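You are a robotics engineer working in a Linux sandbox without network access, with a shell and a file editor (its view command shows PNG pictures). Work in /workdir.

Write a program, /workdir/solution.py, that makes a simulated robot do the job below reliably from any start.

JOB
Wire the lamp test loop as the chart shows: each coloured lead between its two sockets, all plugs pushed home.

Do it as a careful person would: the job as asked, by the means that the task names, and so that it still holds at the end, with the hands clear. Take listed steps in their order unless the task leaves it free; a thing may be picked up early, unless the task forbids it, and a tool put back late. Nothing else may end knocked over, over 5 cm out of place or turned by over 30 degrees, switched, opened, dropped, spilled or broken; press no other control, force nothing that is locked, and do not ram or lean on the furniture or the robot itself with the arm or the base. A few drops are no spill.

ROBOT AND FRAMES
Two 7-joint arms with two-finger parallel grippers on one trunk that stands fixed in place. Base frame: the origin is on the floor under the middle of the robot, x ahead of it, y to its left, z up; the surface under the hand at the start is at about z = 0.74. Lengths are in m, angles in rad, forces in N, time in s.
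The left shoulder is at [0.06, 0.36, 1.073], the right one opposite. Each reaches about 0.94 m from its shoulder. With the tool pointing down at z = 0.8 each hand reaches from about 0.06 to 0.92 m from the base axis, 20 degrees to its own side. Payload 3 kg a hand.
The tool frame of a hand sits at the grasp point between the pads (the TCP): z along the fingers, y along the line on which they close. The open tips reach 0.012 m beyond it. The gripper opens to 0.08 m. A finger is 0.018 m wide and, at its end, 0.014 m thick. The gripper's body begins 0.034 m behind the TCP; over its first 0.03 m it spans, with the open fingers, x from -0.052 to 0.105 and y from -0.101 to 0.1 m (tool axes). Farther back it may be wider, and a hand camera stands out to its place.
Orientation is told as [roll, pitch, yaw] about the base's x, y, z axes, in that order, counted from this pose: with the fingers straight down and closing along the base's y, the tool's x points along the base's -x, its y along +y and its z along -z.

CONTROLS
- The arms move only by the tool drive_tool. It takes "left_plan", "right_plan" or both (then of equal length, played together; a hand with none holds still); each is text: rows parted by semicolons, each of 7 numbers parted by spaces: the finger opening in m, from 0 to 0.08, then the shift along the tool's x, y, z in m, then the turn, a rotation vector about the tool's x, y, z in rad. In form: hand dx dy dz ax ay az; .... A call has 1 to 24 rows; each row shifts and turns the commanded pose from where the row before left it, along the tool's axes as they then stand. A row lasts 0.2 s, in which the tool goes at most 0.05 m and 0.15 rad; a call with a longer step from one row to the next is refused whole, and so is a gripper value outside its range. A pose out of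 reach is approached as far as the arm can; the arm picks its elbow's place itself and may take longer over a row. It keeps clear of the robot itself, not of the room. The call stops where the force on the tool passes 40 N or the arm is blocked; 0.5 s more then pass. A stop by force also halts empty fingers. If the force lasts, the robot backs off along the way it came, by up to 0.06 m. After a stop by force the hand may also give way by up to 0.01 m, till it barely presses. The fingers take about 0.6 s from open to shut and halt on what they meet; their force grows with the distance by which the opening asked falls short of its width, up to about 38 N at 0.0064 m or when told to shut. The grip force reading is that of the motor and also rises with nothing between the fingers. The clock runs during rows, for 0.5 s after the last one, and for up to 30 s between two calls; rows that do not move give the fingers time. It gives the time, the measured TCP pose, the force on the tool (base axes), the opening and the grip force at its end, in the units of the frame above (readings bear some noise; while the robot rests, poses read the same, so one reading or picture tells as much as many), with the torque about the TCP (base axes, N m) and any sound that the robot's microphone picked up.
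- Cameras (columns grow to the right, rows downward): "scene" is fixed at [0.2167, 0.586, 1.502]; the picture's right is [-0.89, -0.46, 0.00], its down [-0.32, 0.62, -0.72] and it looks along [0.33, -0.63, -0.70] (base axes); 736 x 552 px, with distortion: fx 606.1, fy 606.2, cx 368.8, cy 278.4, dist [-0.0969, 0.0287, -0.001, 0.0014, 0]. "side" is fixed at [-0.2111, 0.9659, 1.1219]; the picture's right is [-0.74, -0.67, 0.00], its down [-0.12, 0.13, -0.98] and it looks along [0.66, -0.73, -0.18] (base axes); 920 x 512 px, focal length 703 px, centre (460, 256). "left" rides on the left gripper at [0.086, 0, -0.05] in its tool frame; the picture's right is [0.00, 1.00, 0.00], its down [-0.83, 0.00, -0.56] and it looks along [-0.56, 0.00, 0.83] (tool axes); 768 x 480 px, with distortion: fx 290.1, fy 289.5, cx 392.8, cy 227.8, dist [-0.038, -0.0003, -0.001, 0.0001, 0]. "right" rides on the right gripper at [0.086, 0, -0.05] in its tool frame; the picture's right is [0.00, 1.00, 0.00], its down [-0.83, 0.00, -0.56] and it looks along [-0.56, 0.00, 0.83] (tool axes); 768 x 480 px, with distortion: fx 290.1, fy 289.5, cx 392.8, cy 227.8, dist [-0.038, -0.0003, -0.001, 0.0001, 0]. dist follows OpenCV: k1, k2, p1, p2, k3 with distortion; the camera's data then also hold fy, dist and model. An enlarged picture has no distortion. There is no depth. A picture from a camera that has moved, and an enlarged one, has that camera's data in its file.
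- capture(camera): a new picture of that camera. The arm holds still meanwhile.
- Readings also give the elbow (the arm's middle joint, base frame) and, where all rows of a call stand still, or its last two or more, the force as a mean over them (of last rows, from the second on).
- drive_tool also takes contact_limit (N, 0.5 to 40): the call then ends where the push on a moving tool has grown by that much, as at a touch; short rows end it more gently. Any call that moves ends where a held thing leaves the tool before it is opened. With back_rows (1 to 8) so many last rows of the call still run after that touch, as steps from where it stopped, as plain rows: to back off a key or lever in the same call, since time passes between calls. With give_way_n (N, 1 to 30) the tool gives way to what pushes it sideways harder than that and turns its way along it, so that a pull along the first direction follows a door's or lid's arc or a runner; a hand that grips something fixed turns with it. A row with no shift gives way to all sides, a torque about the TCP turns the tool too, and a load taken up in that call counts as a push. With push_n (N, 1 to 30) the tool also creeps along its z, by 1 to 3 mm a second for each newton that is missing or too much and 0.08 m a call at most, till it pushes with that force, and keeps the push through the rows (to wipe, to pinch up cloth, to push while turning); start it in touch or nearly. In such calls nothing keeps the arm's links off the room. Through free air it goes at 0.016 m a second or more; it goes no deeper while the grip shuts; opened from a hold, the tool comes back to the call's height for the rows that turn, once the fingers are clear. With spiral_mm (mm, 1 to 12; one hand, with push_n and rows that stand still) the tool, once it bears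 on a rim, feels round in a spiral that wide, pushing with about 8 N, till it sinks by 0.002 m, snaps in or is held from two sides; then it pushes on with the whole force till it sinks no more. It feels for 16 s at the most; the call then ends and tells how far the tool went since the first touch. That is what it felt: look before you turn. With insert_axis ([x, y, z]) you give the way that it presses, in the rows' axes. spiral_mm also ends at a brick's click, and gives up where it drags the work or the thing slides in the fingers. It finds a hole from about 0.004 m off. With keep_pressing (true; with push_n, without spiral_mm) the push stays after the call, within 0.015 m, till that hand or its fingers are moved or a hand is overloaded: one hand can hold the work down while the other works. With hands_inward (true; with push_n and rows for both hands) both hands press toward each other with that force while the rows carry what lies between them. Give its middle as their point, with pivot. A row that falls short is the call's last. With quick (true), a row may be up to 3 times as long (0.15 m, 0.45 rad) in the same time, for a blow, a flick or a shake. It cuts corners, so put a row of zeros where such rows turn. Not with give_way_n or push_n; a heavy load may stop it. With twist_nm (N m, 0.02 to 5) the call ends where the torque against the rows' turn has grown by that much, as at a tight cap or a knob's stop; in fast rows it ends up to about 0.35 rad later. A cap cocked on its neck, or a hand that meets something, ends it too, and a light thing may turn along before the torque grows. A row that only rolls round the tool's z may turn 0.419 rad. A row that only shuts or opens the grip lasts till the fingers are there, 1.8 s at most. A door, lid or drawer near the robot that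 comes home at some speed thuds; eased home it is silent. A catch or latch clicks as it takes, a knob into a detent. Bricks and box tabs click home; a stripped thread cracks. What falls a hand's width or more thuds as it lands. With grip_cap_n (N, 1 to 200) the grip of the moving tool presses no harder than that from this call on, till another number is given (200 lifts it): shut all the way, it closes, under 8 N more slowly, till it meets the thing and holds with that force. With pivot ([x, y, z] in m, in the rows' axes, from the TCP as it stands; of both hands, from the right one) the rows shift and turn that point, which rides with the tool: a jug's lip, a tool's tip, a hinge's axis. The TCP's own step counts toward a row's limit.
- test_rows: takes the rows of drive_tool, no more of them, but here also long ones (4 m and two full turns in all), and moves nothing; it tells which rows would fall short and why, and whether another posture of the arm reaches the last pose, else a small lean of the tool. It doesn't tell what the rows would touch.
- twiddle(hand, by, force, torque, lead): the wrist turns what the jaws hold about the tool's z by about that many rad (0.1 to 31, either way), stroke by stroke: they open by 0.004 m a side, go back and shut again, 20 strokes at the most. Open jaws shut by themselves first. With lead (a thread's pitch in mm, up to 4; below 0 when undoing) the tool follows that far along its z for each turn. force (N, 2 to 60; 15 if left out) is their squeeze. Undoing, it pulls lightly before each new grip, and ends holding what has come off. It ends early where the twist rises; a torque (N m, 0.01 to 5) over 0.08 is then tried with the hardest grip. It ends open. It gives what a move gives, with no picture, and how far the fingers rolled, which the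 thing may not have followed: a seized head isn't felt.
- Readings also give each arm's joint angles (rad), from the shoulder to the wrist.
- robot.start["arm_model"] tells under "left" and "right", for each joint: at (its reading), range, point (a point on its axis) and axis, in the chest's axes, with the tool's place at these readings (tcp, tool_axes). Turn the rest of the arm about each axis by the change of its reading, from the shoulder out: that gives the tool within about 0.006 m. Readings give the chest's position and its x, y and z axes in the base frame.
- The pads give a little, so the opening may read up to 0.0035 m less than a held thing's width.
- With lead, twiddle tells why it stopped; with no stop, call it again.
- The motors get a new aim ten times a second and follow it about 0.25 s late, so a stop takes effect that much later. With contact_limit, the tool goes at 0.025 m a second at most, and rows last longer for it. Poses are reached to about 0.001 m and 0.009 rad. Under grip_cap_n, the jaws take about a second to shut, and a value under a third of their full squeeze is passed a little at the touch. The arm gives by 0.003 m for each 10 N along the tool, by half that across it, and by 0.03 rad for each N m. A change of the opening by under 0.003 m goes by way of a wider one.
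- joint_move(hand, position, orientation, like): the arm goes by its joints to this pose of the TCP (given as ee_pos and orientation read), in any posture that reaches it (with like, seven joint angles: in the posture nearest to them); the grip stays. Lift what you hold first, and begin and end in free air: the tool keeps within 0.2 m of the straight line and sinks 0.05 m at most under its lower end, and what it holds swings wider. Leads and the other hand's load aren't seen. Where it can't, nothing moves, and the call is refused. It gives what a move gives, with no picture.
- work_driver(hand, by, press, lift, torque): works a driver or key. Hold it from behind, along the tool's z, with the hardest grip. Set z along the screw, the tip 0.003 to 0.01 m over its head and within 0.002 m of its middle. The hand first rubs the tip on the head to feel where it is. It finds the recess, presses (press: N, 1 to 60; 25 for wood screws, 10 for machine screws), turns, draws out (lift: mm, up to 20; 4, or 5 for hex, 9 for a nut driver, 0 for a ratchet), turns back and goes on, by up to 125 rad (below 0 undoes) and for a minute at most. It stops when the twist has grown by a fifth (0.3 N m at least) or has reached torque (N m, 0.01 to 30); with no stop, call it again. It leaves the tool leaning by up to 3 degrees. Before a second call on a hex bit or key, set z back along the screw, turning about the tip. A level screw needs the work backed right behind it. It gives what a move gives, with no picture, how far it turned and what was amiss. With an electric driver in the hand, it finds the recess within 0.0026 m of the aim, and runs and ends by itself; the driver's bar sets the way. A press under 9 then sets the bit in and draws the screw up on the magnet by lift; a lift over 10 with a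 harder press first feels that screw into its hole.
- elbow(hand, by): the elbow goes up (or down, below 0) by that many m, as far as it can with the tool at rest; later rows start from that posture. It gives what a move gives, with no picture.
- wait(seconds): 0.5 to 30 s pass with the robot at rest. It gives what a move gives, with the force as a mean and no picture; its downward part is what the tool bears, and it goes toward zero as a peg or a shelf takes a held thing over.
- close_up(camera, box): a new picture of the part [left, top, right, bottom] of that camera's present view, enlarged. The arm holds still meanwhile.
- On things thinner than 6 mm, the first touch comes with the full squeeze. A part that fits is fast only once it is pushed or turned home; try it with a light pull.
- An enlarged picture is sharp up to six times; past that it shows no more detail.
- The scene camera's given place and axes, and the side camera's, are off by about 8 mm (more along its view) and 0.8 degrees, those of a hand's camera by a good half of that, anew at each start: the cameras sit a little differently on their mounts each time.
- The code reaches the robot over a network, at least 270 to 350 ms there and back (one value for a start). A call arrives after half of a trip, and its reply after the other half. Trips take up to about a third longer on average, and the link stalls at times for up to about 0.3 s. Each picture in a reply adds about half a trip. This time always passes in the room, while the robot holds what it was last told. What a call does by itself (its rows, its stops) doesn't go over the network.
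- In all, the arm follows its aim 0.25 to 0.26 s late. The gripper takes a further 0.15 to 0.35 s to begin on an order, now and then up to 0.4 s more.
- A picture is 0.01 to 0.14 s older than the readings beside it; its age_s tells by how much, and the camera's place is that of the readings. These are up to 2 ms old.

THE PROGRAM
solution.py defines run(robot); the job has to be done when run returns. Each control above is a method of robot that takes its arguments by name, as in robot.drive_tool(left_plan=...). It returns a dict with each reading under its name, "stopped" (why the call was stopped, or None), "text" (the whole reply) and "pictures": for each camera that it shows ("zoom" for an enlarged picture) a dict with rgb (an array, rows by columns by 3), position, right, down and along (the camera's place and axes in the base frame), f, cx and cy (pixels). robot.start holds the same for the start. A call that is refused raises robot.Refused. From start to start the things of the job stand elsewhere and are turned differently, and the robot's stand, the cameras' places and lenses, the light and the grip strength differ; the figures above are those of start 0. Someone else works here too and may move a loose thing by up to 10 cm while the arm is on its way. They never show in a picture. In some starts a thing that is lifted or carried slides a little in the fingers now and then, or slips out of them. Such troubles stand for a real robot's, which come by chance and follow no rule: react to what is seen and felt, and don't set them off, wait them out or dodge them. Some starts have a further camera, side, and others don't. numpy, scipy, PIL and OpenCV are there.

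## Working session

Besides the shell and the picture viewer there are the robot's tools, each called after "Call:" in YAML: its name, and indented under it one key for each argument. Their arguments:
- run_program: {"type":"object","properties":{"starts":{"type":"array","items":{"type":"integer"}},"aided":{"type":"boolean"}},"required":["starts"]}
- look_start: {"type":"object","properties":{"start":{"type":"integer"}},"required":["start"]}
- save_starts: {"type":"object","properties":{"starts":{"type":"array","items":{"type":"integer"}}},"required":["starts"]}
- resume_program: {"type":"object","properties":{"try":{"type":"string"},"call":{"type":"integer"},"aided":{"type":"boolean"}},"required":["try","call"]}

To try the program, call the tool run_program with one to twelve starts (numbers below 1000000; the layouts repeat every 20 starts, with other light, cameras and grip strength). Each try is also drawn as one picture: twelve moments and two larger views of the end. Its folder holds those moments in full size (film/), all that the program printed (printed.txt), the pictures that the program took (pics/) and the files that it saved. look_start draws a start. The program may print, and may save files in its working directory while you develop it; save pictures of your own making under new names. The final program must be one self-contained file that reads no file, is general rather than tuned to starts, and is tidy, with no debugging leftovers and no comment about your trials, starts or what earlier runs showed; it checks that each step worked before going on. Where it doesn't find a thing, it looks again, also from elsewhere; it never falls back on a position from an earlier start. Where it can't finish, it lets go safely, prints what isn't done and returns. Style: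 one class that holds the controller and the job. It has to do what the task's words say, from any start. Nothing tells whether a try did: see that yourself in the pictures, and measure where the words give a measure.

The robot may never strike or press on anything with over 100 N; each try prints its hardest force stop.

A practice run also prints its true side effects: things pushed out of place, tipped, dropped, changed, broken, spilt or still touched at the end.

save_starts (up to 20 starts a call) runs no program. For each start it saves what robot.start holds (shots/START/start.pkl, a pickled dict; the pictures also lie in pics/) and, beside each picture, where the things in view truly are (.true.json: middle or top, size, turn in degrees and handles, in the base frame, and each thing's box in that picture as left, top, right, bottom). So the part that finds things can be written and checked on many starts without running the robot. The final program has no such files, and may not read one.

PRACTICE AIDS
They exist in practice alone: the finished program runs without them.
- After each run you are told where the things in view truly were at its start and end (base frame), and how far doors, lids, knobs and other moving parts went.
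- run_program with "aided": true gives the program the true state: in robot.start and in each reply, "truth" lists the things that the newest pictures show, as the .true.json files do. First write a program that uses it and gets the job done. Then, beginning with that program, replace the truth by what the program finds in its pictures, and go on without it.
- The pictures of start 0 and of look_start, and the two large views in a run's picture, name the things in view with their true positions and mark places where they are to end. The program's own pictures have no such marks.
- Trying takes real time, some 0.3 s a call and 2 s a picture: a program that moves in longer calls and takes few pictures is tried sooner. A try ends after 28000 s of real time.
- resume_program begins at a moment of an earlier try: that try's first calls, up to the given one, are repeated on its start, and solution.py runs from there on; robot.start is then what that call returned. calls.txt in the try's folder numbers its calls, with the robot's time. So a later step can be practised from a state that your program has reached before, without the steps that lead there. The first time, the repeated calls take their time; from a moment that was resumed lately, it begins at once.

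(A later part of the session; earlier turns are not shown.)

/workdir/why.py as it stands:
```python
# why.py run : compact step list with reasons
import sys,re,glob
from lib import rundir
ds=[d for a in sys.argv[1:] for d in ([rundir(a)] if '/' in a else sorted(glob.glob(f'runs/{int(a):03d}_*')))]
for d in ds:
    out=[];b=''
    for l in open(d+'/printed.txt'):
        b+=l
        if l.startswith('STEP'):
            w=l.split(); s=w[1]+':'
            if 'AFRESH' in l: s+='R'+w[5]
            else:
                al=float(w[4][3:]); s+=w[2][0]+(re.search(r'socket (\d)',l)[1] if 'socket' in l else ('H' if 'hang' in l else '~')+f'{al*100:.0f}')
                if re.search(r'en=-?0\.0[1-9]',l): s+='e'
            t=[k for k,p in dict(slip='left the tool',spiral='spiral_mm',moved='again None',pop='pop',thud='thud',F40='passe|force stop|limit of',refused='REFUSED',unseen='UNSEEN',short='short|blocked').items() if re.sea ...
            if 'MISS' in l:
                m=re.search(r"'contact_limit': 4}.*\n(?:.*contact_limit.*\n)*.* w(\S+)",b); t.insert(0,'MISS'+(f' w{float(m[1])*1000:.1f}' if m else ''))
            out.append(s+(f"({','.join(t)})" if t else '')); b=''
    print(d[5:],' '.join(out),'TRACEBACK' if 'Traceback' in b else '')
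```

View /workdir/runs/015_start21/film.png

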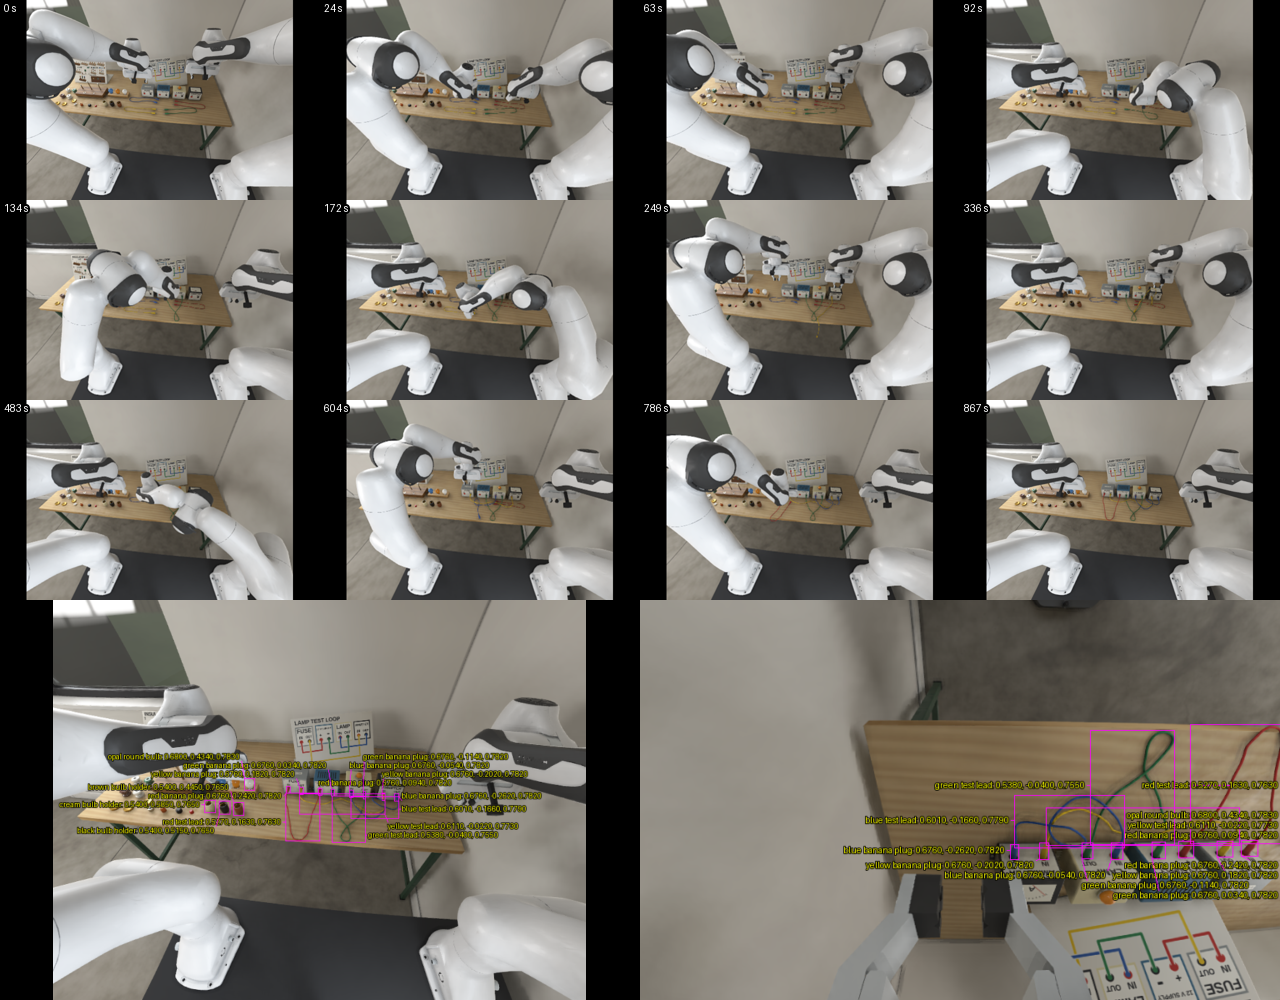

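Call:
run_program:
  starts: [40,43,44,46,48,49,51,52]

```text
start 40: the program ran to its end; ended at 971 s after 359 calls; force stops 0; side effects: none; picture: runs/016_start40/film.png
truly, at the start (base frame, m): red test lead middle [0.531, -0.247, 0.743]; red banana plug middle [0.526, -0.091, 0.746], turned 87.0 degrees; red banana plug middle [0.57, -0.096, 0.746], turned 66.0 degrees; yellow test lead middle [0.455, 0.225, 0.743]; yellow banana plug middle [0.414, 0.075, 0.746], turned 104.0 degrees; yellow banana plug middle [0.457, 0.069, 0.746], turned 83.0 degrees; blue test lead middle [0.557, 0.155, 0.743]; blue banana plug middle [0.55, -0.001, 0.746], turned 96.0 degrees; blue banana plug middle [0.594, 0.004, 0.746], turned 85.0 degrees; green test lead middle [0.397, -0.234, 0.742]; green banana plug middle [0.411, -0.078, 0.746], turned -5.0 degrees; green banana plug middle [0.454, -0.088, 0.746], turned 1.0 degrees; opal round bulb middle [0.63, 0.434, 0.783], turned 90.0 degrees; brown bulb holder middle [0.49, 0.445, 0.765], turned 90.0 degrees; amber round bulb middle [0.63, 0.506, 0.783], turned 90.0 degrees; wiring chart middle [0.861, 0.111, 0.873], turned -93.0 degrees
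truly, at the end (base frame, m): red test lead middle [0.479, 0.172, 0.758]; red banana plug middle [0.626, 0.094, 0.782], turned -46.0 degrees; red banana plug middle [0.626, 0.242, 0.782], turned 91.0 degrees; yellow test lead middle [0.542, -0.014, 0.754]; yellow banana plug middle [0.626, 0.182, 0.782], turned -145.0 degrees; yellow banana plug middle [0.626, -0.202, 0.782], turned -96.0 degrees; blue test lead middle [0.491, -0.158, 0.764]; blue banana plug middle [0.626, -0.262, 0.782], turned 164.0 degrees; blue banana plug middle [0.626, -0.054, 0.782], turned -90.0 degrees; green test lead middle [0.477, -0.043, 0.756]; green banana plug middle [0.626, 0.034, 0.782], turned -80.0 degrees; green banana plug middle [0.626, -0.114, 0.782], turned 63.0 degrees; brown bulb holder middle [0.49, 0.445, 0.765], turned 90.0 degrees; black bulb holder middle [0.49, 0.515, 0.765], turned 90.0 degrees; opal round bulb middle [0.63, 0.434, 0.783], turned 90.0 degrees; cream bulb holder middle [0.49, 0.585, 0.765], turned 90.0 degrees
                                                                                                                                                                                                                                                                                                                                                                                                                                                                                                                                                                                                                                                                                                                                                                                                                                                                                                                                                                                                                                                                                                                                                                                                                                                                                                                                                                                                        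                                                                                                                                                                                                                                                                                                                                                                                                                                                                                                                                                                                                                                                                                                                                                                                                                                                                                                                                                                                                                                                                                                                                         
RESULT 16 steps 0 misses [0, 1, 2, 3, 4, 5, 6, 7]

start 43: the program ran to its end; ended at 607 s after 242 calls; force stops 0; side effects: none; picture: runs/016_start43/film.png
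truly, at the start (base frame, m): red test lead middle [0.541, -0.35, 0.743]; red banana plug middle [0.553, -0.195, 0.746], turned 81.0 degrees; red banana plug middle [0.596, -0.204, 0.746], turned 60.0 degrees; yellow test lead middle [0.487, 0.116, 0.743]; yellow banana plug middle [0.438, -0.033, 0.746], turned 106.0 degrees; yellow banana plug middle [0.474, -0.037, 0.746], turned 30.0 degrees; blue test lead middle [0.507, 0.09, 0.744]; blue banana plug middle [0.573, -0.051, 0.746], turned -151.0 degrees; blue banana plug middle [0.61, -0.026, 0.746], turned -153.0 degrees; green test lead middle [0.4, -0.368, 0.741]; green banana plug middle [0.45, -0.22, 0.746], turned -21.0 degrees; green banana plug middle [0.489, -0.24, 0.746], turned -19.0 degrees; opal round bulb middle [0.63, 0.334, 0.783], turned 90.0 degrees; amber round bulb middle [0.63, 0.406, 0.783], turned 90.0 degrees; brown bulb holder middle [0.49, 0.345, 0.765], turned 90.0 degrees; bulb rack middle [0.63, 0.406, 0.753], turned -90.0 degrees
truly, at the end (base frame, m): red test lead middle [0.494, 0.045, 0.758]; red banana plug middle [0.626, -0.006, 0.782], turned -110.0 degrees; red banana plug middle [0.626, 0.142, 0.782], turned -64.0 degrees; yellow test lead middle [0.541, -0.112, 0.755]; yellow banana plug middle [0.626, 0.082, 0.782], turned -122.0 degrees; yellow banana plug middle [0.626, -0.302, 0.782], turned -113.0 degrees; blue test lead middle [0.499, -0.252, 0.761]; blue banana plug middle [0.626, -0.154, 0.782], turned -88.0 degrees; blue banana plug middle [0.626, -0.362, 0.782], turned -95.0 degrees; green test lead middle [0.477, -0.14, 0.758]; green banana plug middle [0.626, -0.066, 0.782], turned -36.0 degrees; green banana plug middle [0.626, -0.214, 0.782], turned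 90.0 degrees; brown bulb holder middle [0.49, 0.345, 0.765], turned 90.0 degrees; black bulb holder middle [0.49, 0.415, 0.765], turned 90.0 degrees; cream bulb holder middle [0.49, 0.485, 0.765], turned 90.0 degrees; opal round bulb middle [0.63, 0.334, 0.783], turned 90.0 degrees
                                                                                                                                                                                                                                                                                                                                                                                                                                                                                                                                                                                                                                                                                                                                                                                                                                                                                                                                                                                                                                                                                                                                                                                                                                                                                                                                                                                                                                                                                                                                                                                                                                                                                                                                                                                                                                                                                                                                                                                                                                                                                                                                                                                                    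                                                                                                                                                                                                                                                                                                                                             
RESULT 11 steps 0 misses [0, 1, 2, 3, 4, 5, 6, 7]

start 44: the program ran to its end; ended at 937 s after 383 calls; force stops 0; side effects: none; picture: runs/016_start44/film.png
truly, at the start (base frame, m): red test lead middle [0.576, -0.284, 0.743]; red banana plug middle [0.54, -0.139, 0.746], turned 111.0 degrees; red banana plug middle [0.581, -0.125, 0.746], turned 85.0 degrees; yellow test lead middle [0.474, 0.244, 0.744]; yellow banana plug middle [0.404, 0.096, 0.746], turned -25.0 degrees; yellow banana plug middle [0.464, 0.094, 0.746], turned -112.0 degrees; blue test lead middle [0.492, 0.184, 0.743]; blue banana plug middle [0.542, 0.033, 0.746], turned -165.0 degrees; blue banana plug middle [0.582, 0.059, 0.746], turned -161.0 degrees; green test lead middle [0.428, -0.136, 0.743]; green banana plug middle [0.414, 0.019, 0.746], turned 90.0 degrees; green banana plug middle [0.458, 0.017, 0.746], turned 63.0 degrees; opal round bulb middle [0.63, 0.434, 0.783], turned 90.0 degrees; amber round bulb middle [0.63, 0.506, 0.783], turned 90.0 degrees; brown bulb holder middle [0.49, 0.445, 0.765], turned 90.0 degrees; bulb rack middle [0.63, 0.506, 0.753], turned -90.0 degrees
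truly, at the end (base frame, m): red test lead middle [0.487, 0.161, 0.766]; red banana plug middle [0.626, 0.094, 0.782], turned 85.0 degrees; red banana plug middle [0.626, 0.242, 0.782], turned 90.0 degrees; yellow test lead middle [0.529, -0.005, 0.768]; yellow banana plug middle [0.626, 0.182, 0.782], turned 139.0 degrees; yellow banana plug middle [0.626, -0.202, 0.782], turned -91.0 degrees; blue test lead middle [0.489, -0.172, 0.764]; blue banana plug middle [0.626, -0.262, 0.782], turned 116.0 degrees; blue banana plug middle [0.626, -0.054, 0.782], turned 90.0 degrees; green test lead middle [0.485, -0.031, 0.756]; green banana plug middle [0.626, -0.114, 0.782], turned 8.0 degrees; green banana plug middle [0.626, 0.034, 0.782], turned 25.0 degrees; brown bulb holder middle [0.49, 0.445, 0.765], turned 90.0 degrees; black bulb holder middle [0.49, 0.515, 0.765], turned 90.0 degrees; opal round bulb middle [0.63, 0.434, 0.783], turned 90.0 degrees; cream bulb holder middle [0.49, 0.585, 0.765], turned 90.0 degrees
                                                                                                                                                                                                                                                                                                                                                                                                                                                                                                                                                                                                                                                                                                                                                                                                                                                                                                                                                                                                                                                                                                                                                                                                                                                                                                                                                                                                             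                                                                                                                                                                                                                                                                                                                                                                                                                                                                                                                                                                                                                                                                                                                                                                                                                                                                                                                                                                                                                                                                                                                                    
RESULT 19 steps 2 misses [0, 1, 2, 3, 4, 5, 6, 7]

start 46: the program ran to its end; ended at 554 s after 222 calls; force stops 0; side effects: none; picture: runs/016_start46/film.png
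truly, at the start (base frame, m): red test lead middle [0.497, -0.269, 0.744]; red banana plug middle [0.501, -0.117, 0.746], turned -102.0 degrees; red banana plug middle [0.546, -0.117, 0.746], turned 10.0 degrees; yellow test lead middle [0.4, 0.261, 0.743]; yellow banana plug middle [0.401, 0.105, 0.746], turned 120.0 degrees; yellow banana plug middle [0.445, 0.111, 0.746], turned 99.0 degrees; blue test lead middle [0.492, 0.231, 0.743]; blue banana plug middle [0.482, 0.075, 0.746], turned 95.0 degrees; blue banana plug middle [0.526, 0.078, 0.746], turned 84.0 degrees; green test lead middle [0.47, -0.174, 0.743]; green banana plug middle [0.425, -0.026, 0.746], turned 60.0 degrees; green banana plug middle [0.467, -0.017, 0.746], turned 65.0 degrees; opal round bulb middle [0.58, 0.384, 0.783], turned 90.0 degrees; wiring chart middle [0.873, 0.041, 0.873], turned -90.0 degrees; amber round bulb middle [0.58, 0.456, 0.783], turned 90.0 degrees; brown bulb holder middle [0.44, 0.395, 0.765], turned 90.0 degrees
truly, at the end (base frame, m): red test lead middle [0.5, 0.072, 0.768]; red banana plug middle [0.576, 0.044, 0.782], turned -90.0 degrees; red banana plug middle [0.576, 0.192, 0.782], turned -103.0 degrees; yellow test lead middle [0.487, -0.067, 0.76]; yellow banana plug middle [0.576, -0.252, 0.782], turned -101.0 degrees; yellow banana plug middle [0.576, 0.132, 0.782], turned 105.0 degrees; blue test lead middle [0.445, -0.17, 0.758]; blue banana plug middle [0.576, -0.312, 0.782], turned -101.0 degrees; blue banana plug middle [0.576, -0.104, 0.782], turned -87.0 degrees; green test lead middle [0.452, -0.063, 0.759]; green banana plug middle [0.576, -0.164, 0.782], turned 0.0 degrees; green banana plug middle [0.576, -0.016, 0.782], turned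 73.0 degrees; brown bulb holder middle [0.44, 0.395, 0.765], turned 90.0 degrees; black bulb holder middle [0.44, 0.465, 0.765], turned 90.0 degrees; opal round bulb middle [0.58, 0.384, 0.783], turned 90.0 degrees; amber round bulb middle [0.58, 0.456, 0.783], turned 90.0 degrees
                                                                                                                                                                                                                                                                                                                                                                                                                                                                                                                                                                                                                                                                                                                                                                                                                                                                                                                                                                                                                                                                                                                                                                                                                                                                                                                                                                                                                                                                                                                                                                                                                                                                                                                                                                                                                                                                                                                                                                                                                                                                                                                                                                                                     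                                                                                                                                                                                                                                                                                                                                            
RESULT 10 steps 0 misses [0, 1, 2, 3, 4, 5, 6, 7]

start 48: the program ran to its end; ended at 754 s after 297 calls; force stops 0; side effects: none; picture: runs/016_start48/film.png
truly, at the start (base frame, m): red test lead middle [0.629, -0.213, 0.744]; red banana plug middle [0.587, -0.073, 0.746], turned 99.0 degrees; red banana plug middle [0.63, -0.054, 0.746], turned 121.0 degrees; yellow test lead middle [0.497, 0.322, 0.743]; yellow banana plug middle [0.503, 0.166, 0.746], turned 121.0 degrees; yellow banana plug middle [0.546, 0.174, 0.746], turned 100.0 degrees; blue test lead middle [0.643, 0.259, 0.743]; blue banana plug middle [0.619, 0.112, 0.746], turned 82.0 degrees; blue banana plug middle [0.661, 0.101, 0.746], turned 83.0 degrees; green test lead middle [0.593, -0.109, 0.743]; green banana plug middle [0.5, 0.017, 0.746], turned 121.0 degrees; green banana plug middle [0.539, 0.038, 0.746], turned 92.0 degrees; opal round bulb middle [0.68, 0.434, 0.783], turned 90.0 degrees; brown bulb holder middle [0.54, 0.445, 0.765], turned 90.0 degrees; amber round bulb middle [0.68, 0.506, 0.783], turned 90.0 degrees; bulb rack middle [0.68, 0.506, 0.753], turned -90.0 degrees
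truly, at the end (base frame, m): red test lead middle [0.543, 0.172, 0.764]; red banana plug middle [0.676, 0.242, 0.782], turned 41.0 degrees; red banana plug middle [0.676, 0.094, 0.782], turned 83.0 degrees; yellow test lead middle [0.588, -0.009, 0.766]; yellow banana plug middle [0.676, 0.182, 0.782], turned 143.0 degrees; yellow banana plug middle [0.676, -0.202, 0.782], turned 98.0 degrees; blue test lead middle [0.64, -0.128, 0.771]; blue banana plug middle [0.676, -0.262, 0.782], turned -65.0 degrees; blue banana plug middle [0.676, -0.054, 0.782], turned -177.0 degrees; green test lead middle [0.547, -0.061, 0.754]; green banana plug middle [0.676, -0.114, 0.782], turned -48.0 degrees; green banana plug middle [0.676, 0.034, 0.782], turned 79.0 degrees; brown bulb holder middle [0.54, 0.445, 0.765], turned 90.0 degrees; black bulb holder middle [0.54, 0.515, 0.765], turned 90.0 degrees; cream bulb holder middle [0.54, 0.585, 0.765], turned 90.0 degrees; opal round bulb middle [0.68, 0.434, 0.783], turned 90.0 degrees
                                                                                                                                                                                                                                                                                                                                                                                                                                                                                                                                                                                                                                                                                                                                                                                                                                                                                                                                                                                                                                                                                                                                                                                                                                                                                                                                                                                                           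                                                                                                                                                                                                                                                                                                                                                                                                                                                                                                                                                                                                                                                                                                                                                                                                                                                                                                                                                                                                                                                                                                                                      
RESULT 15 steps 0 misses [0, 1, 2, 3, 4, 5, 6, 7]

start 49: the program ran to its end; ended at 753 s after 306 calls; force stops 0; side effects: none; picture: runs/016_start49/film.png
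truly, at the start (base frame, m): red test lead middle [0.652, -0.213, 0.743]; red banana plug middle [0.657, -0.057, 0.746], turned 83.0 degrees; red banana plug middle [0.701, -0.065, 0.746], turned 62.0 degrees; yellow test lead middle [0.548, 0.233, 0.743]; yellow banana plug middle [0.531, 0.078, 0.746], turned 113.0 degrees; yellow banana plug middle [0.575, 0.079, 0.746], turned 92.0 degrees; blue test lead middle [0.684, 0.175, 0.743]; blue banana plug middle [0.653, 0.022, 0.746], turned 87.0 degrees; blue banana plug middle [0.697, 0.019, 0.746], turned 76.0 degrees; green test lead middle [0.515, -0.296, 0.742]; green banana plug middle [0.549, -0.144, 0.746], turned 24.0 degrees; green banana plug middle [0.59, -0.159, 0.746], turned 18.0 degrees; opal round bulb middle [0.73, 0.434, 0.783], turned 90.0 degrees; brown bulb holder middle [0.59, 0.445, 0.765], turned 90.0 degrees; amber round bulb middle [0.73, 0.506, 0.783], turned 90.0 degrees
truly, at the end (base frame, m): red test lead middle [0.641, 0.12, 0.765]; red banana plug middle [0.726, 0.094, 0.782], turned 90.0 degrees; red banana plug middle [0.726, 0.242, 0.782], turned 110.0 degrees; yellow test lead middle [0.641, -0.011, 0.753]; yellow banana plug middle [0.726, 0.182, 0.782], turned 102.0 degrees; yellow banana plug middle [0.726, -0.202, 0.782], turned -115.0 degrees; blue test lead middle [0.66, -0.184, 0.777]; blue banana plug middle [0.726, -0.262, 0.782], turned -47.0 degrees; blue banana plug middle [0.726, -0.054, 0.782], turned 90.0 degrees; green test lead middle [0.6, 0.007, 0.761]; green banana plug middle [0.726, 0.034, 0.782], turned -38.0 degrees; green banana plug middle [0.726, -0.114, 0.782], turned 90.0 degrees; brown bulb holder middle [0.59, 0.445, 0.765], turned 90.0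 degrees; black bulb holder middle [0.59, 0.515, 0.765], turned 90.0 degrees; cream bulb holder middle [0.59, 0.585, 0.765], turned 90.0 degrees; opal round bulb middle [0.73, 0.434, 0.783], turned 90.0 degrees
                                                                                                                                                                                                                                                                                                                                                                                                                                                                                                                                                                                                                                                                                                                                                                                                                                                                                                                                                                                                                                                                                                                                                                                                                                                                                                                                                                                                                                                                                                                                                                                                                                                                                                                                                                                                                                                                                                                                                                                                                                                                                                                                                                                                                                                                             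                                                                                                                                                                                                                                                                    
RESULT 15 steps 3 misses [0, 1, 2, 3, 4, 5, 6, 7]

start 51: the program ran to its end; ended at 778 s after 313 calls; force stops 0; side effects: none; picture: runs/016_start51/film.png
truly, at the start (base frame, m): red test lead middle [0.648, -0.249, 0.743]; red banana plug middle [0.628, -0.084, 0.746], turned 92.0 degrees; red banana plug middle [0.67, -0.109, 0.746], turned 88.0 degrees; yellow test lead middle [0.544, 0.261, 0.743]; yellow banana plug middle [0.523, 0.106, 0.746], turned 112.0 degrees; yellow banana plug middle [0.567, 0.107, 0.746], turned 90.0 degrees; blue test lead middle [0.652, 0.19, 0.743]; blue banana plug middle [0.609, 0.04, 0.746], turned 83.0 degrees; blue banana plug middle [0.652, 0.034, 0.746], turned 72.0 degrees; green test lead middle [0.683, -0.321, 0.743]; green banana plug middle [0.645, -0.166, 0.746], turned 160.0 degrees; green banana plug middle [0.692, -0.169, 0.746], turned -174.0 degrees; opal round bulb middle [0.73, 0.384, 0.783], turned 90.0 degrees; brown bulb holder middle [0.59, 0.395, 0.765], turned 90.0 degrees; amber round bulb middle [0.73, 0.456, 0.783], turned 90.0 degrees; black bulb holder middle [0.59, 0.465, 0.765], turned 90.0 degrees
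truly, at the end (base frame, m): red test lead middle [0.586, 0.126, 0.765]; red banana plug middle [0.726, 0.192, 0.782], turned -90.0 degrees; red banana plug middle [0.726, 0.044, 0.782], turned -90.0 degrees; yellow test lead middle [0.637, -0.059, 0.761]; yellow banana plug middle [0.726, 0.132, 0.782], turned 112.0 degrees; yellow banana plug middle [0.726, -0.252, 0.782], turned 112.0 degrees; blue test lead middle [0.596, -0.206, 0.758]; blue banana plug middle [0.726, -0.104, 0.782], turned 133.0 degrees; blue banana plug middle [0.726, -0.312, 0.782], turned 133.0 degrees; green test lead middle [0.579, -0.088, 0.755]; green banana plug middle [0.726, -0.016, 0.782], turned -72.0 degrees; green banana plug middle [0.726, -0.164, 0.782], turned -48.0 degrees; brown bulb holder middle [0.59, 0.395, 0.765], turned 90.0 degrees; black bulb holder middle [0.59, 0.465, 0.765], turned 90.0 degrees; cream bulb holder middle [0.59, 0.535, 0.765], turned 90.0 degrees; opal round bulb middle [0.73, 0.384, 0.783], turned 90.0 degrees
                                                                                                                                                                                                                                                                                                                                                                                                                                                                                                                                                                                                                                                                                                                                                                                                                                                                                                                                                                                                                                                                                                                                                                                                                                                                                                                                                                                                      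                                                                                                                                                                                                                                                                                                                                                                                                                                                                                                                                                                                                                                                                                                                                                                                                                                                                                                                                                                                                                                                                                                                                           
RESULT 16 steps 0 misses [0, 1, 2, 3, 4, 5, 6, 7]

start 52: the program ran to its end; ended at 958 s after 353 calls; force stops 0; side effects: none; picture: runs/016_start52/film.png
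truly, at the start (base frame, m): red test lead middle [0.68, -0.328, 0.743]; red banana plug middle [0.626, -0.182, 0.746], turned 106.0 degrees; red banana plug middle [0.669, -0.172, 0.746], turned 85.0 degrees; yellow test lead middle [0.63, 0.055, 0.745]; yellow banana plug middle [0.634, -0.084, 0.746], turned 118.0 degrees; yellow banana plug middle [0.676, -0.097, 0.746], turned 20.0 degrees; blue test lead middle [0.628, 0.146, 0.743]; blue banana plug middle [0.601, -0.007, 0.746], turned 78.0 degrees; blue banana plug middle [0.645, -0.009, 0.746], turned 36.0 degrees; green test lead middle [0.551, -0.223, 0.743]; green banana plug middle [0.511, -0.072, 0.746], turned 99.0 degrees; green banana plug middle [0.555, -0.067, 0.746], turned 73.0 degrees; brown bulb holder middle [0.59, 0.395, 0.765], turned 90.0 degrees; opal round bulb middle [0.73, 0.384, 0.783], turned 90.0 degrees; black bulb holder middle [0.59, 0.465, 0.765], turned 90.0 degrees; amber round bulb middle [0.73, 0.456, 0.783], turned 90.0 degrees
truly, at the end (base frame, m): red test lead middle [0.58, 0.109, 0.77]; red banana plug middle [0.726, 0.192, 0.782], turned 114.0 degrees; red banana plug middle [0.726, 0.044, 0.782], turned 82.0 degrees; yellow test lead middle [0.617, -0.073, 0.765]; yellow banana plug middle [0.726, -0.252, 0.782], turned -120.0 degrees; yellow banana plug middle [0.726, 0.132, 0.782], turned 47.0 degrees; blue test lead middle [0.62, -0.223, 0.77]; blue banana plug middle [0.726, -0.104, 0.782], turned 90.0 degrees; blue banana plug middle [0.726, -0.312, 0.782], turned -70.0 degrees; green test lead middle [0.587, -0.09, 0.756]; green banana plug middle [0.726, -0.164, 0.782], turned 75.0 degrees; green banana plug middle [0.726, -0.016, 0.782], turned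 -36.0 degrees; brown bulb holder middle [0.59, 0.395, 0.765], turned 90.0 degrees; black bulb holder middle [0.59, 0.465, 0.765], turned 90.0 degrees; cream bulb holder middle [0.59, 0.535, 0.765], turned 90.0 degrees; opal round bulb middle [0.73, 0.384, 0.783], turned 90.0 degrees
                                                                                                                                                                                                                                                                                                                                                                                                                                                                                                                                                                                                                                                                                                                                                                                                                                                                                                                                                                                                                                                                                                                                                                                                                                                                                                                                                                                                                                                                                                                                                                                                                                                                                                                                                                                                                                                                                                                                                                                                                                                                                                                                                                                                   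                                                                                                                                                                                                                                                                                                                                              
RESULT 17 steps 2 misses [0, 1, 2, 3, 4, 5, 6, 7]
```

Call:
run_program:
  starts: [53,54,55,56,57,58,59]

```text
start 53: the program ran to its end; ended at 717 s after 289 calls; force stops 0; side effects: none; picture: runs/017_start53/film.png
truly, at the start (base frame, m): red test lead middle [0.448, -0.224, 0.743]; red banana plug middle [0.524, -0.088, 0.746], turned 60.0 degrees; red banana plug middle [0.559, -0.115, 0.746], turned 33.0 degrees; yellow test lead middle [0.404, 0.205, 0.742]; yellow banana plug middle [0.42, 0.049, 0.746], turned 169.0 degrees; yellow banana plug middle [0.463, 0.06, 0.746], turned 166.0 degrees; blue test lead middle [0.589, 0.262, 0.743]; blue banana plug middle [0.56, 0.109, 0.746], turned 88.0 degrees; blue banana plug middle [0.604, 0.107, 0.746], turned 77.0 degrees; green test lead middle [0.484, -0.108, 0.743]; green banana plug middle [0.553, 0.031, 0.746], turned 41.0 degrees; green banana plug middle [0.589, 0.005, 0.746], turned 46.0 degrees; opal round bulb middle [0.63, 0.434, 0.783], turned 90.0 degrees; brown bulb holder middle [0.49, 0.445, 0.765], turned 90.0 degrees
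truly, at the end (base frame, m): red test lead middle [0.478, 0.171, 0.755]; red banana plug middle [0.626, 0.242, 0.782], turned -89.0 degrees; red banana plug middle [0.626, 0.094, 0.782], turned 30.0 degrees; yellow test lead middle [0.543, -0.01, 0.76]; yellow banana plug middle [0.626, 0.182, 0.782], turned 98.0 degrees; yellow banana plug middle [0.626, -0.202, 0.782], turned -153.0 degrees; blue test lead middle [0.484, -0.139, 0.761]; blue banana plug middle [0.626, -0.054, 0.782], turned 76.0 degrees; blue banana plug middle [0.626, -0.262, 0.782], turned 8.0 degrees; green test lead middle [0.486, -0.02, 0.77]; green banana plug middle [0.626, 0.034, 0.782], turned 90.0 degrees; green banana plug middle [0.626, -0.114, 0.782], turned 90.0 degrees; brown bulb holder middle [0.49, 0.445, 0.765], turned 90.0 degrees; black bulb holder middle [0.49, 0.515, 0.765], turned 90.0 degrees; opal round bulb middle [0.63, 0.434, 0.783], turned 90.0 degrees; cream bulb holder middle [0.49, 0.585, 0.765], turned 90.0 degrees
                                                                                                                                                                                                                                                                                                                                                                                                                                                                                                                                                                                                                                                                                                                                                                                                                                                                                                                                                                                                                                                                                                                                                                                                                                                                                                                                                                                                                 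                                                                                                                                                                                                                                                                                                                                                                                                                                                                                                                                                                                                                                                                                                                                                                                                                                                                                                                                                                                                                                                                                                                                
RESULT 14 steps 1 misses [0, 1, 2, 3, 4, 5, 6, 7]

start 54: the program ran to its end; ended at 646 s after 272 calls; force stops 0; side effects: none; picture: runs/017_start54/film.png
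truly, at the start (base frame, m): red test lead middle [0.597, -0.31, 0.743]; red banana plug middle [0.607, -0.155, 0.746], turned 82.0 degrees; red banana plug middle [0.65, -0.164, 0.746], turned 60.0 degrees; yellow test lead middle [0.542, 0.158, 0.744]; yellow banana plug middle [0.487, 0.006, 0.746], turned 144.0 degrees; yellow banana plug middle [0.517, 0.012, 0.746], turned 146.0 degrees; blue test lead middle [0.596, 0.159, 0.743]; blue banana plug middle [0.576, 0.007, 0.746], turned 61.0 degrees; blue banana plug middle [0.617, 0.004, 0.746], turned 85.0 degrees; green test lead middle [0.467, -0.244, 0.742]; green banana plug middle [0.504, -0.092, 0.746], turned 23.0 degrees; green banana plug middle [0.545, -0.109, 0.746], turned 17.0 degrees; opal round bulb middle [0.68, 0.384, 0.783], turned 90.0 degrees; brown bulb holder middle [0.54, 0.395, 0.765], turned 90.0 degrees; amber round bulb middle [0.68, 0.456, 0.783], turned 90.0 degrees; black bulb holder middle [0.54, 0.465, 0.765], turned 90.0 degrees
truly, at the end (base frame, m): red test lead middle [0.538, 0.106, 0.758]; red banana plug middle [0.676, 0.044, 0.782], turned 104.0 degrees; red banana plug middle [0.676, 0.192, 0.782], turned 77.0 degrees; yellow test lead middle [0.586, -0.06, 0.766]; yellow banana plug middle [0.676, 0.132, 0.782], turned 83.0 degrees; yellow banana plug middle [0.676, -0.252, 0.782], turned 119.0 degrees; blue test lead middle [0.562, -0.219, 0.767]; blue banana plug middle [0.676, -0.104, 0.782], turned -102.0 degrees; blue banana plug middle [0.676, -0.312, 0.782], turned -90.0 degrees; green test lead middle [0.528, -0.092, 0.754]; green banana plug middle [0.676, -0.016, 0.782], turned 66.0 degrees; green banana plug middle [0.676, -0.164, 0.782], turned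 -48.0 degrees; brown bulb holder middle [0.54, 0.395, 0.765], turned 90.0 degrees; black bulb holder middle [0.54, 0.465, 0.765], turned 90.0 degrees; cream bulb holder middle [0.54, 0.535, 0.765], turned 90.0 degrees; opal round bulb middle [0.68, 0.384, 0.783], turned 90.0 degrees
                                                                                                                                                                                                                                                                                                                                                                                                                                                                                                                                                                                                                                                                                                                                                                                                                                                                                                                                                                                                                                                                                                                                                                                                                                                                                                                                                                                                                                                                                                                                                                                                                                                                                                                                                                                                                                                                                                                                                                                                                                                                                                                                                                                                   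                                                                                                                                                                                                                                                                                                                                              
RESULT 13 steps 0 misses [0, 1, 2, 3, 4, 5, 6, 7]

start 55: the program ran to its end; ended at 557 s after 237 calls; force stops 0; side effects: none; picture: runs/017_start55/film.png
truly, at the start (base frame, m): red test lead middle [0.574, -0.227, 0.743]; red banana plug middle [0.614, -0.078, 0.746], turned -31.0 degrees; red banana plug middle [0.657, -0.092, 0.746], turned 69.0 degrees; yellow test lead middle [0.538, 0.231, 0.743]; yellow banana plug middle [0.489, 0.075, 0.746], turned 124.0 degrees; yellow banana plug middle [0.518, 0.088, 0.746], turned 72.0 degrees; blue test lead middle [0.579, 0.16, 0.743]; blue banana plug middle [0.573, 0.009, 0.746], turned 24.0 degrees; blue banana plug middle [0.617, 0.005, 0.746], turned 77.0 degrees; green test lead middle [0.525, -0.182, 0.743]; green banana plug middle [0.495, -0.027, 0.746], turned 137.0 degrees; green banana plug middle [0.539, -0.028, 0.746], turned 159.0 degrees; brown bulb holder middle [0.54, 0.445, 0.765], turned 90.0 degrees; opal round bulb middle [0.68, 0.434, 0.783], turned 90.0 degrees; black bulb holder middle [0.54, 0.515, 0.765], turned 90.0 degrees; amber round bulb middle [0.68, 0.506, 0.783], turned 90.0 degrees
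truly, at the end (base frame, m): red test lead middle [0.53, 0.151, 0.768]; red banana plug middle [0.676, 0.242, 0.782], turned -90.0 degrees; red banana plug middle [0.676, 0.094, 0.782], turned -89.0 degrees; yellow test lead middle [0.584, -0.025, 0.768]; yellow banana plug middle [0.676, 0.182, 0.782], turned 99.0 degrees; yellow banana plug middle [0.676, -0.202, 0.782], turned -97.0 degrees; blue test lead middle [0.632, -0.084, 0.785]; blue banana plug middle [0.676, -0.054, 0.782], turned -90.0 degrees; blue banana plug middle [0.676, -0.262, 0.782], turned -90.0 degrees; green test lead middle [0.539, -0.046, 0.763]; green banana plug middle [0.676, -0.114, 0.782], turned 66.0 degrees; green banana plug middle [0.676, 0.034, 0.782], turned 55.0 degrees; brown bulb holder middle [0.54, 0.445, 0.765], turned 90.0 degrees; black bulb holder middle [0.54, 0.515, 0.765], turned 90.0 degrees; cream bulb holder middle [0.54, 0.585, 0.765], turned 90.0 degrees; opal round bulb middle [0.68, 0.434, 0.783], turned 90.0 degrees
                                                                                                                                                                                                                                                                                                                                                                                                                                                                                                                                                                                                                                                                                                                                                                                                                                                                                                                                                                                                                                                                                                                                                                                                                                                                                                                                                                                                           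                                                                                                                                                                                                                                                                                                                                                                                                                                                                                                                                                                                                                                                                                                                                                                                                                                                                                                                                                                                                                                                                                                                                      
RESULT 11 steps 0 misses [0, 1, 2, 3, 4, 5, 6, 7]

start 56: the program ran to its end; ended at 794 s after 304 calls; force stops 1, the hardest at 40 N; side effects: none; picture: runs/017_start56/film.png
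truly, at the start (base frame, m): red test lead middle [0.649, -0.308, 0.743]; red banana plug middle [0.624, -0.154, 0.746], turned 94.0 degrees; red banana plug middle [0.668, -0.154, 0.746], turned 73.0 degrees; yellow test lead middle [0.53, 0.15, 0.744]; yellow banana plug middle [0.478, 0.012, 0.746], turned 167.0 degrees; yellow banana plug middle [0.519, -0.013, 0.746], turned 156.0 degrees; blue test lead middle [0.591, 0.13, 0.743]; blue banana plug middle [0.616, -0.024, 0.746], turned 79.0 degrees; blue banana plug middle [0.66, -0.011, 0.746], turned 98.0 degrees; green test lead middle [0.449, -0.257, 0.742]; green banana plug middle [0.486, -0.105, 0.746], turned -16.0 degrees; green banana plug middle [0.527, -0.122, 0.746], turned -13.0 degrees; opal round bulb middle [0.68, 0.384, 0.783], turned 90.0 degrees; brown bulb holder middle [0.54, 0.395, 0.765], turned 90.0 degrees; amber round bulb middle [0.68, 0.456, 0.783], turned 90.0 degrees; black bulb holder middle [0.54, 0.465, 0.765], turned 90.0 degrees
truly, at the end (base frame, m): red test lead middle [0.529, 0.1, 0.762]; red banana plug middle [0.675, 0.044, 0.782], turned 115.0 degrees; red banana plug middle [0.676, 0.192, 0.782], turned 102.0 degrees; yellow test lead middle [0.593, -0.06, 0.761]; yellow banana plug middle [0.676, 0.132, 0.782], turned 103.0 degrees; yellow banana plug middle [0.676, -0.252, 0.782], turned -81.0 degrees; blue test lead middle [0.553, -0.221, 0.76]; blue banana plug middle [0.676, -0.312, 0.782], turned -6.0 degrees; blue banana plug middle [0.676, -0.104, 0.782], turned 50.0 degrees; green test lead middle [0.528, -0.089, 0.755]; green banana plug middle [0.676, -0.016, 0.782], turned -79.0 degrees; green banana plug middle [0.676, -0.164, 0.782], turned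 47.0 degrees; brown bulb holder middle [0.54, 0.395, 0.765], turned 90.0 degrees; black bulb holder middle [0.54, 0.465, 0.765], turned 90.0 degrees; cream bulb holder middle [0.54, 0.535, 0.765], turned 90.0 degrees; opal round bulb middle [0.68, 0.384, 0.783], turned 90.0 degrees
                                                                                                                                                                                                                                                                                                                                                                                                                                                                                                                                                                                                                                                                                                                                                                                                                                                                                                                                                                                                                                                                                                                                                                                                                                                                                                                                                                                                                                                                                                                                                                                                                                                                                                                                                                                                                                                                                                                                                                                                                                                                                                                                                                                                    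                                                                                                                                                                                                                                                                                                                                             
RESULT 15 steps 0 misses [0, 1, 2, 3, 4, 5, 6, 7]

start 57: the program ran to its end; ended at 934 s after 334 calls; force stops 0; side effects: none; picture: runs/017_start57/film.png
truly, at the start (base frame, m): red test lead middle [0.558, -0.303, 0.743]; red banana plug middle [0.549, -0.147, 0.746], turned 89.0 degrees; red banana plug middle [0.592, -0.151, 0.746], turned 67.0 degrees; yellow test lead middle [0.453, 0.156, 0.743]; yellow banana plug middle [0.408, 0.006, 0.746], turned 103.0 degrees; yellow banana plug middle [0.452, -0.001, 0.746], turned 82.0 degrees; blue test lead middle [0.574, 0.094, 0.743]; blue banana plug middle [0.514, -0.043, 0.746], turned 70.0 degrees; blue banana plug middle [0.553, -0.063, 0.746], turned 69.0 degrees; green test lead middle [0.467, -0.373, 0.743]; green banana plug middle [0.453, -0.217, 0.746], turned 90.0 degrees; green banana plug middle [0.497, -0.22, 0.746], turned 63.0 degrees; opal round bulb middle [0.63, 0.384, 0.783], turned 90.0 degrees; brown bulb holder middle [0.49, 0.395, 0.765], turned 90.0 degrees; amber round bulb middle [0.63, 0.456, 0.783], turned 90.0 degrees
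truly, at the end (base frame, m): red test lead middle [0.493, 0.117, 0.759]; red banana plug middle [0.626, 0.192, 0.782], turned 15.0 degrees; red banana plug middle [0.626, 0.044, 0.782], turned 89.0 degrees; yellow test lead middle [0.549, -0.062, 0.754]; yellow banana plug middle [0.626, 0.132, 0.782], turned 133.0 degrees; yellow banana plug middle [0.626, -0.252, 0.782], turned -97.0 degrees; blue test lead middle [0.608, -0.221, 0.792]; blue banana plug middle [0.626, -0.312, 0.782], turned 97.0 degrees; blue banana plug middle [0.626, -0.104, 0.782], turned 90.0 degrees; green test lead middle [0.479, -0.079, 0.764]; green banana plug middle [0.626, -0.016, 0.782], turned -66.0 degrees; green banana plug middle [0.626, -0.164, 0.782], turned 90.0 degrees; brown bulb holder middle [0.49, 0.395, 0.765], turned 90.0 degrees; black bulb holder middle [0.49, 0.465, 0.765], turned 90.0 degrees; cream bulb holder middle [0.49, 0.535, 0.765], turned 90.0 degrees; opal round bulb middle [0.63, 0.384, 0.783], turned 90.0 degrees
                                                                                                                                                                                                                                                                                                                                                                                                                                                                                                                                                                                                                                                                                                                                                                                                                                                                                                                                                                                                                                                                                                                                                                                                                                                                                                                                                                                                           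                                                                                                                                                                                                                                                                                                                                                                                                                                                                                                                                                                                                                                                                                                                                                                                                                                                                                                                                                                                                                                                                                                                                      
RESULT 15 steps 0 misses [0, 1, 2, 3, 4, 5, 6, 7]

start 58: the program ran to its end; ended at 1052 s after 413 calls; force stops 0; side effects: none; picture: runs/017_start58/film.png
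truly, at the start (base frame, m): red test lead middle [0.426, -0.204, 0.743]; red banana plug middle [0.488, -0.061, 0.746], turned 58.0 degrees; red banana plug middle [0.525, -0.084, 0.746], turned 30.0 degrees; yellow test lead middle [0.37, 0.315, 0.743]; yellow banana plug middle [0.396, 0.161, 0.746], turned 142.0 degrees; yellow banana plug middle [0.438, 0.174, 0.746], turned 111.0 degrees; blue test lead middle [0.502, 0.306, 0.743]; blue banana plug middle [0.485, 0.154, 0.746], turned 96.0 degrees; blue banana plug middle [0.528, 0.15, 0.746], turned 88.0 degrees; green test lead middle [0.518, -0.103, 0.744]; green banana plug middle [0.435, 0.025, 0.746], turned 105.0 degrees; green banana plug middle [0.474, 0.047, 0.746], turned 129.0 degrees; opal round bulb middle [0.58, 0.434, 0.783], turned 90.0 degrees; brown bulb holder middle [0.44, 0.445, 0.765], turned 90.0 degrees; wiring chart middle [0.841, -0.056, 0.873], turned -87.0 degrees; amber round bulb middle [0.58, 0.506, 0.783], turned 90.0 degrees
truly, at the end (base frame, m): red test lead middle [0.429, 0.154, 0.757]; red banana plug middle [0.576, 0.242, 0.782], turned -79.0 degrees; red banana plug middle [0.576, 0.094, 0.782], turned 14.0 degrees; yellow test lead middle [0.47, -0.015, 0.758]; yellow banana plug middle [0.576, 0.182, 0.782], turned 98.0 degrees; yellow banana plug middle [0.576, -0.202, 0.782], turned -82.0 degrees; blue test lead middle [0.449, -0.154, 0.756]; blue banana plug middle [0.576, -0.054, 0.782], turned 72.0 degrees; blue banana plug middle [0.576, -0.262, 0.782], turned 101.0 degrees; green test lead middle [0.519, -0.111, 0.756]; green banana plug middle [0.576, -0.114, 0.782], turned -63.0 degrees; green banana plug middle [0.576, 0.034, 0.782], turned -48.0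 degrees; brown bulb holder middle [0.44, 0.445, 0.765], turned 90.0 degrees; opal round bulb middle [0.58, 0.434, 0.783], turned 90.0 degrees; black bulb holder middle [0.44, 0.515, 0.765], turned 90.0 degrees; amber round bulb middle [0.58, 0.506, 0.783], turned 90.0 degrees
                                                                                                                                                                                                                                                                                                                                                                                                                                                                                                                                                                                                                                                                                                                                                                                                                                                                                                                                                                                                                                                                                                                                                                                                                                                                                                                                                                                                                                                                                                                                                                                                                                                                                                                                                                                                                                                                                                                                                                                                                                                                                                                                                                                                          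                                                                                                                                                                                                                                                                                                                                       
RESULT 22 steps 0 misses [0, 1, 2, 3, 4, 5, 6, 7]

start 59: the program ran to its end; ended at 756 s after 310 calls; force stops 0; side effects: none; picture: runs/017_start59/film.png
truly, at the start (base frame, m): red test lead middle [0.632, -0.228, 0.743]; red banana plug middle [0.623, -0.073, 0.746], turned 89.0 degrees; red banana plug middle [0.667, -0.076, 0.746], turned 67.0 degrees; yellow test lead middle [0.575, 0.209, 0.743]; yellow banana plug middle [0.518, 0.063, 0.746], turned 98.0 degrees; yellow banana plug middle [0.56, 0.053, 0.746], turned 76.0 degrees; blue test lead middle [0.683, 0.308, 0.743]; blue banana plug middle [0.651, 0.167, 0.746], turned 65.0 degrees; blue banana plug middle [0.692, 0.15, 0.746], turned 78.0 degrees; green test lead middle [0.512, -0.262, 0.743]; green banana plug middle [0.515, -0.106, 0.746], turned 82.0 degrees; green banana plug middle [0.558, -0.113, 0.746], turned 55.0 degrees; opal round bulb middle [0.73, 0.434, 0.783], turned 90.0 degrees; brown bulb holder middle [0.59, 0.445, 0.765], turned 90.0 degrees; amber round bulb middle [0.73, 0.506, 0.783], turned 90.0 degrees; black bulb holder middle [0.59, 0.515, 0.765], turned 90.0 degrees
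truly, at the end (base frame, m): red test lead middle [0.587, 0.164, 0.76]; red banana plug middle [0.726, 0.094, 0.782], turned -129.0 degrees; red banana plug middle [0.726, 0.242, 0.782], turned 96.0 degrees; yellow test lead middle [0.631, -0.024, 0.758]; yellow banana plug middle [0.726, 0.182, 0.782], turned -152.0 degrees; yellow banana plug middle [0.726, -0.202, 0.782], turned -105.0 degrees; blue test lead middle [0.608, -0.105, 0.758]; blue banana plug middle [0.726, -0.262, 0.782], turned 95.0 degrees; blue banana plug middle [0.726, -0.054, 0.782], turned 150.0 degrees; green test lead middle [0.581, -0.047, 0.754]; green banana plug middle [0.726, 0.034, 0.782], turned 3.0 degrees; green banana plug middle [0.726, -0.114, 0.782], turned 82.0 degrees; brown bulb holder middle [0.59, 0.445, 0.765], turned 90.0 degrees; black bulb holder middle [0.59, 0.515, 0.765], turned 90.0 degrees; cream bulb holder middle [0.59, 0.585, 0.765], turned 90.0 degrees; opal round bulb middle [0.73, 0.434, 0.783], turned 90.0 degrees
                                                                                                                                                                                                                                                                                                                                                                                                                                                                                                                                                                                                                                                                                                                                                                                                                                                                                                                                                                                                                                                                                                                                                                                                                                                                                                                                                                                                          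                                                                                                                                                                                                                                                                                                                                                                                                                                                                                                                                                                                                                                                                                                                                                                                                                                                                                                                                                                                                                                                                                                                                       
RESULT 15 steps 2 misses [0, 1, 2, 3, 4, 5, 6, 7]
```

```bash
cd /workdir
python3 why.py 16; python3 why.py 17; ls runs/017_start56; grep -n -i "thud" runs/01[567]*/printed.txt | cut -c1-220 | head -20; grep -c "UNSEEN" runs/01[567]*/printed.txt | grep -v ":0"; grep -c REFUSED runs/01[567]*/printed.txt | grep -v ":0"
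```

```text
016_start40 0:y1 1:y6 2:g3(spiral) 3:g5 4:bH22 5:bH23 6:b4 7:R4(pop) 8:b~6 9:b7 10:rH18 11:rH23 12:r0e 15:R0(pop) 18:R0(pop) 19:r2 
016_start43 0:y1 1:y6 2:g3 3:g5 4:bH20 5:b7(spiral) 6:b4(spiral) 7:rH20 8:rH22 9:r2 10:r0 
016_start44 0:g5 1:g3 2:y1 3:y6 4:r~8 5:r2 6:R2(pop) 7:r0(MISS w12.3,spiral) 8:r0(spiral) 9:bH20 10:b~4 11:b7(spiral) 12:R7(pop) 13:b~16 14:R7(pop) 15:b~18 16:b~14(MISS w3.2) 17:b~8 18:b4 
016_start46 0:g5 1:g3 2:y6 3:y1 4:b~5 5:b7 6:b4(spiral) 7:rH22 8:r0e 9:r2 
016_start48 0:g5 1:g3(spiral) 2:y1 3:y~6 4:y~4 5:y6 6:rH26 7:r2(spiral) 8:r~6 9:r~0 10:r0 11:bH17 12:b~0 13:b7 14:b4(spiral) 
016_start49 0:y1 1:y6(spiral) 2:g3(spiral) 3:g5 4:rH20 5:r0(spiral) 6:r2 7:bH28 8:b~0 9:b4 10:b~0 11:b~4(MISS w0.2) 12:b~5(MISS w0.3) 13:b~6(MISS w1.7,slip) 14:b7(spiral) 
016_start51 0:y1 1:R1(pop) 2:y6 3:rH26 4:r2 5:r~0 6:r0 7:g~5 8:g3 9:g~4 10:g5 11:b~6 12:b4 13:b~8 14:b~5 15:b7 
016_start52 0:g5 1:g3(spiral) 2:r2(MISS w11.8,slip) 3:r~5 4:r2 5:R2(spiral,pop) 6:r0 7:bH20 9:b4(MISS w12.1,spiral,unseen) 10:b4 11:b7(spiral) 12:y~8 13:y~8 14:y6(spiral) 15:R6(pop) 16:y~5 17:y1(spiral) 
017_start53 0:y1 1:y6 2:bH17 3:b7 4:b~4 5:b4(spiral) 6:gH22 7:g5 8:g3(spiral) 9:r~4 10:r0 11:R0(pop) 12:r~11(MISS w0.0) 13:r2e(spiral) 
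017_start54 0:g3 1:g5(spiral) 2:y1e 3:y6 4:bH23 5:b~4 6:b4(spiral) 7:b~4 8:b7(spiral) 9:rH20 10:r0(spiral) 11:r~4 12:r2 
017_start55 0:g5 1:g3 2:y~4 3:y1 4:y6 5:b~5 6:b7 7:b4 8:rH20 9:r0 10:r2 
017_start56 0:y1 1:y6 2:g3 3:g~4 4:g5 5:rH20 6:rH23 7:r0(spiral) 8:r~5 9:r2 10:bH22 11:bH26 12:bH17(F40) 13:b7 14:b4 
017_start57 0:y1 1:y6 2:g3(spiral) 3:g5(spiral) 4:rH23 5:r2(spiral) 6:r0 7:b7e 8:R7(spiral,pop) 9:R7(spiral,pop) 10:R7(pop) 11:R7(pop) 12:R7(spiral,pop) 13:b~0 14:b4 
017_start58 0:y1(spiral) 1:y~6 2:y~8 3:y~4 4:y~6 5:y~6 6:y~10 7:y~6 8:y~6 9:R1(spiral,pop) 10:y6(spiral) 11:g~4 12:g5 13:g~0 14:g3(spiral) 15:r0 16:R0(pop) 17:r2(spiral) 18:b~10 19:b4(spiral) 20:R4(pop) 21:b7 
017_start59 0:y1 1:y6 2:g3 3:g~4 4:g5(MISS w11.7,spiral) 5:g5(spiral) 6:b~8 7:b~4 8:b7 9:b4 10:rH23 11:r0e(MISS w11.7) 12:r0 13:r~4 14:r2 
calls.txt
film
film.png
log.pkl
pics
printed.txt
solution.py
runs/016_start52/printed.txt:1
```

```bash
cd /workdir && grep -h -o "STOP[^\[]*" runs/01[567]*/printed.txt | sed 's/r[0-9]* of [0-9]*//; s/r[0-9]*//; s/[0-9.]\+/N/g' | sort | uniq -c | sort -rn | cut -c1-250 | head; grep -h -o "\['.*" runs/01[567]*/printed.txt | sed 's/[0-9.]\+/N/g' | sort | uniq -c | sort -rn | cut -c1-260 | head -20
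```

```text
    339 STOP : touch 
     56 STOP : it sank and bears again, or is held from two sides 
      2 STOP : the held thing left the tool 
      1 STOP : the force on the tool passed its limit at N N 
    256 ['head pan, tilt: [N, N]']
    135 ['heard: snap']
     20 ['red', 'yellow', 'red', 'green', 'blue', 'green', 'yellow', 'blue'] N -N
     20 ['heard: pop']
      9 ['head pan, tilt: [N, N]', 'heard: snap']
      8 ['the right tool went since the first touch: [N, -N, N]', 'heard: snap']
      7 ['the right tool went since the first touch: [N, -N, -N]']
      7 ['the left tool went since the first touch: [N, -N, N]', 'heard: snap']
      6 ['the right tool went since the first touch: [N, N, N]', 'heard: snap']
      6 ['the right tool went since the first touch: [N, -N, -N]', 'heard: snap']
      5 ['the left tool went since the first touch: [N, N, N]', 'heard: snap']
      4 ['the right tool went since the first touch: [N, N, -N]']
      2 ['the right tool went since the first touch: [N, N, N]']
      2 ['the right tool went since the first touch: [N, N, -N]', 'heard: snap']
      2 ['the right tool went since the first touch: [N, -N, N]']
      2 ['the left tool went since the first touch: [N, N, -N]']
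      2 ['the left tool went since the first touch: [N, N, -N]', 'heard: snap']
      2 ['the left tool went since the first touch: [N, -N, N]']
      2 ['head pan, tilt: [N, N]', 'heard: pop']
      1 ['the right tool went since the first touch: [N, -N, N]', 'head pan, tilt: [N, N]']
```

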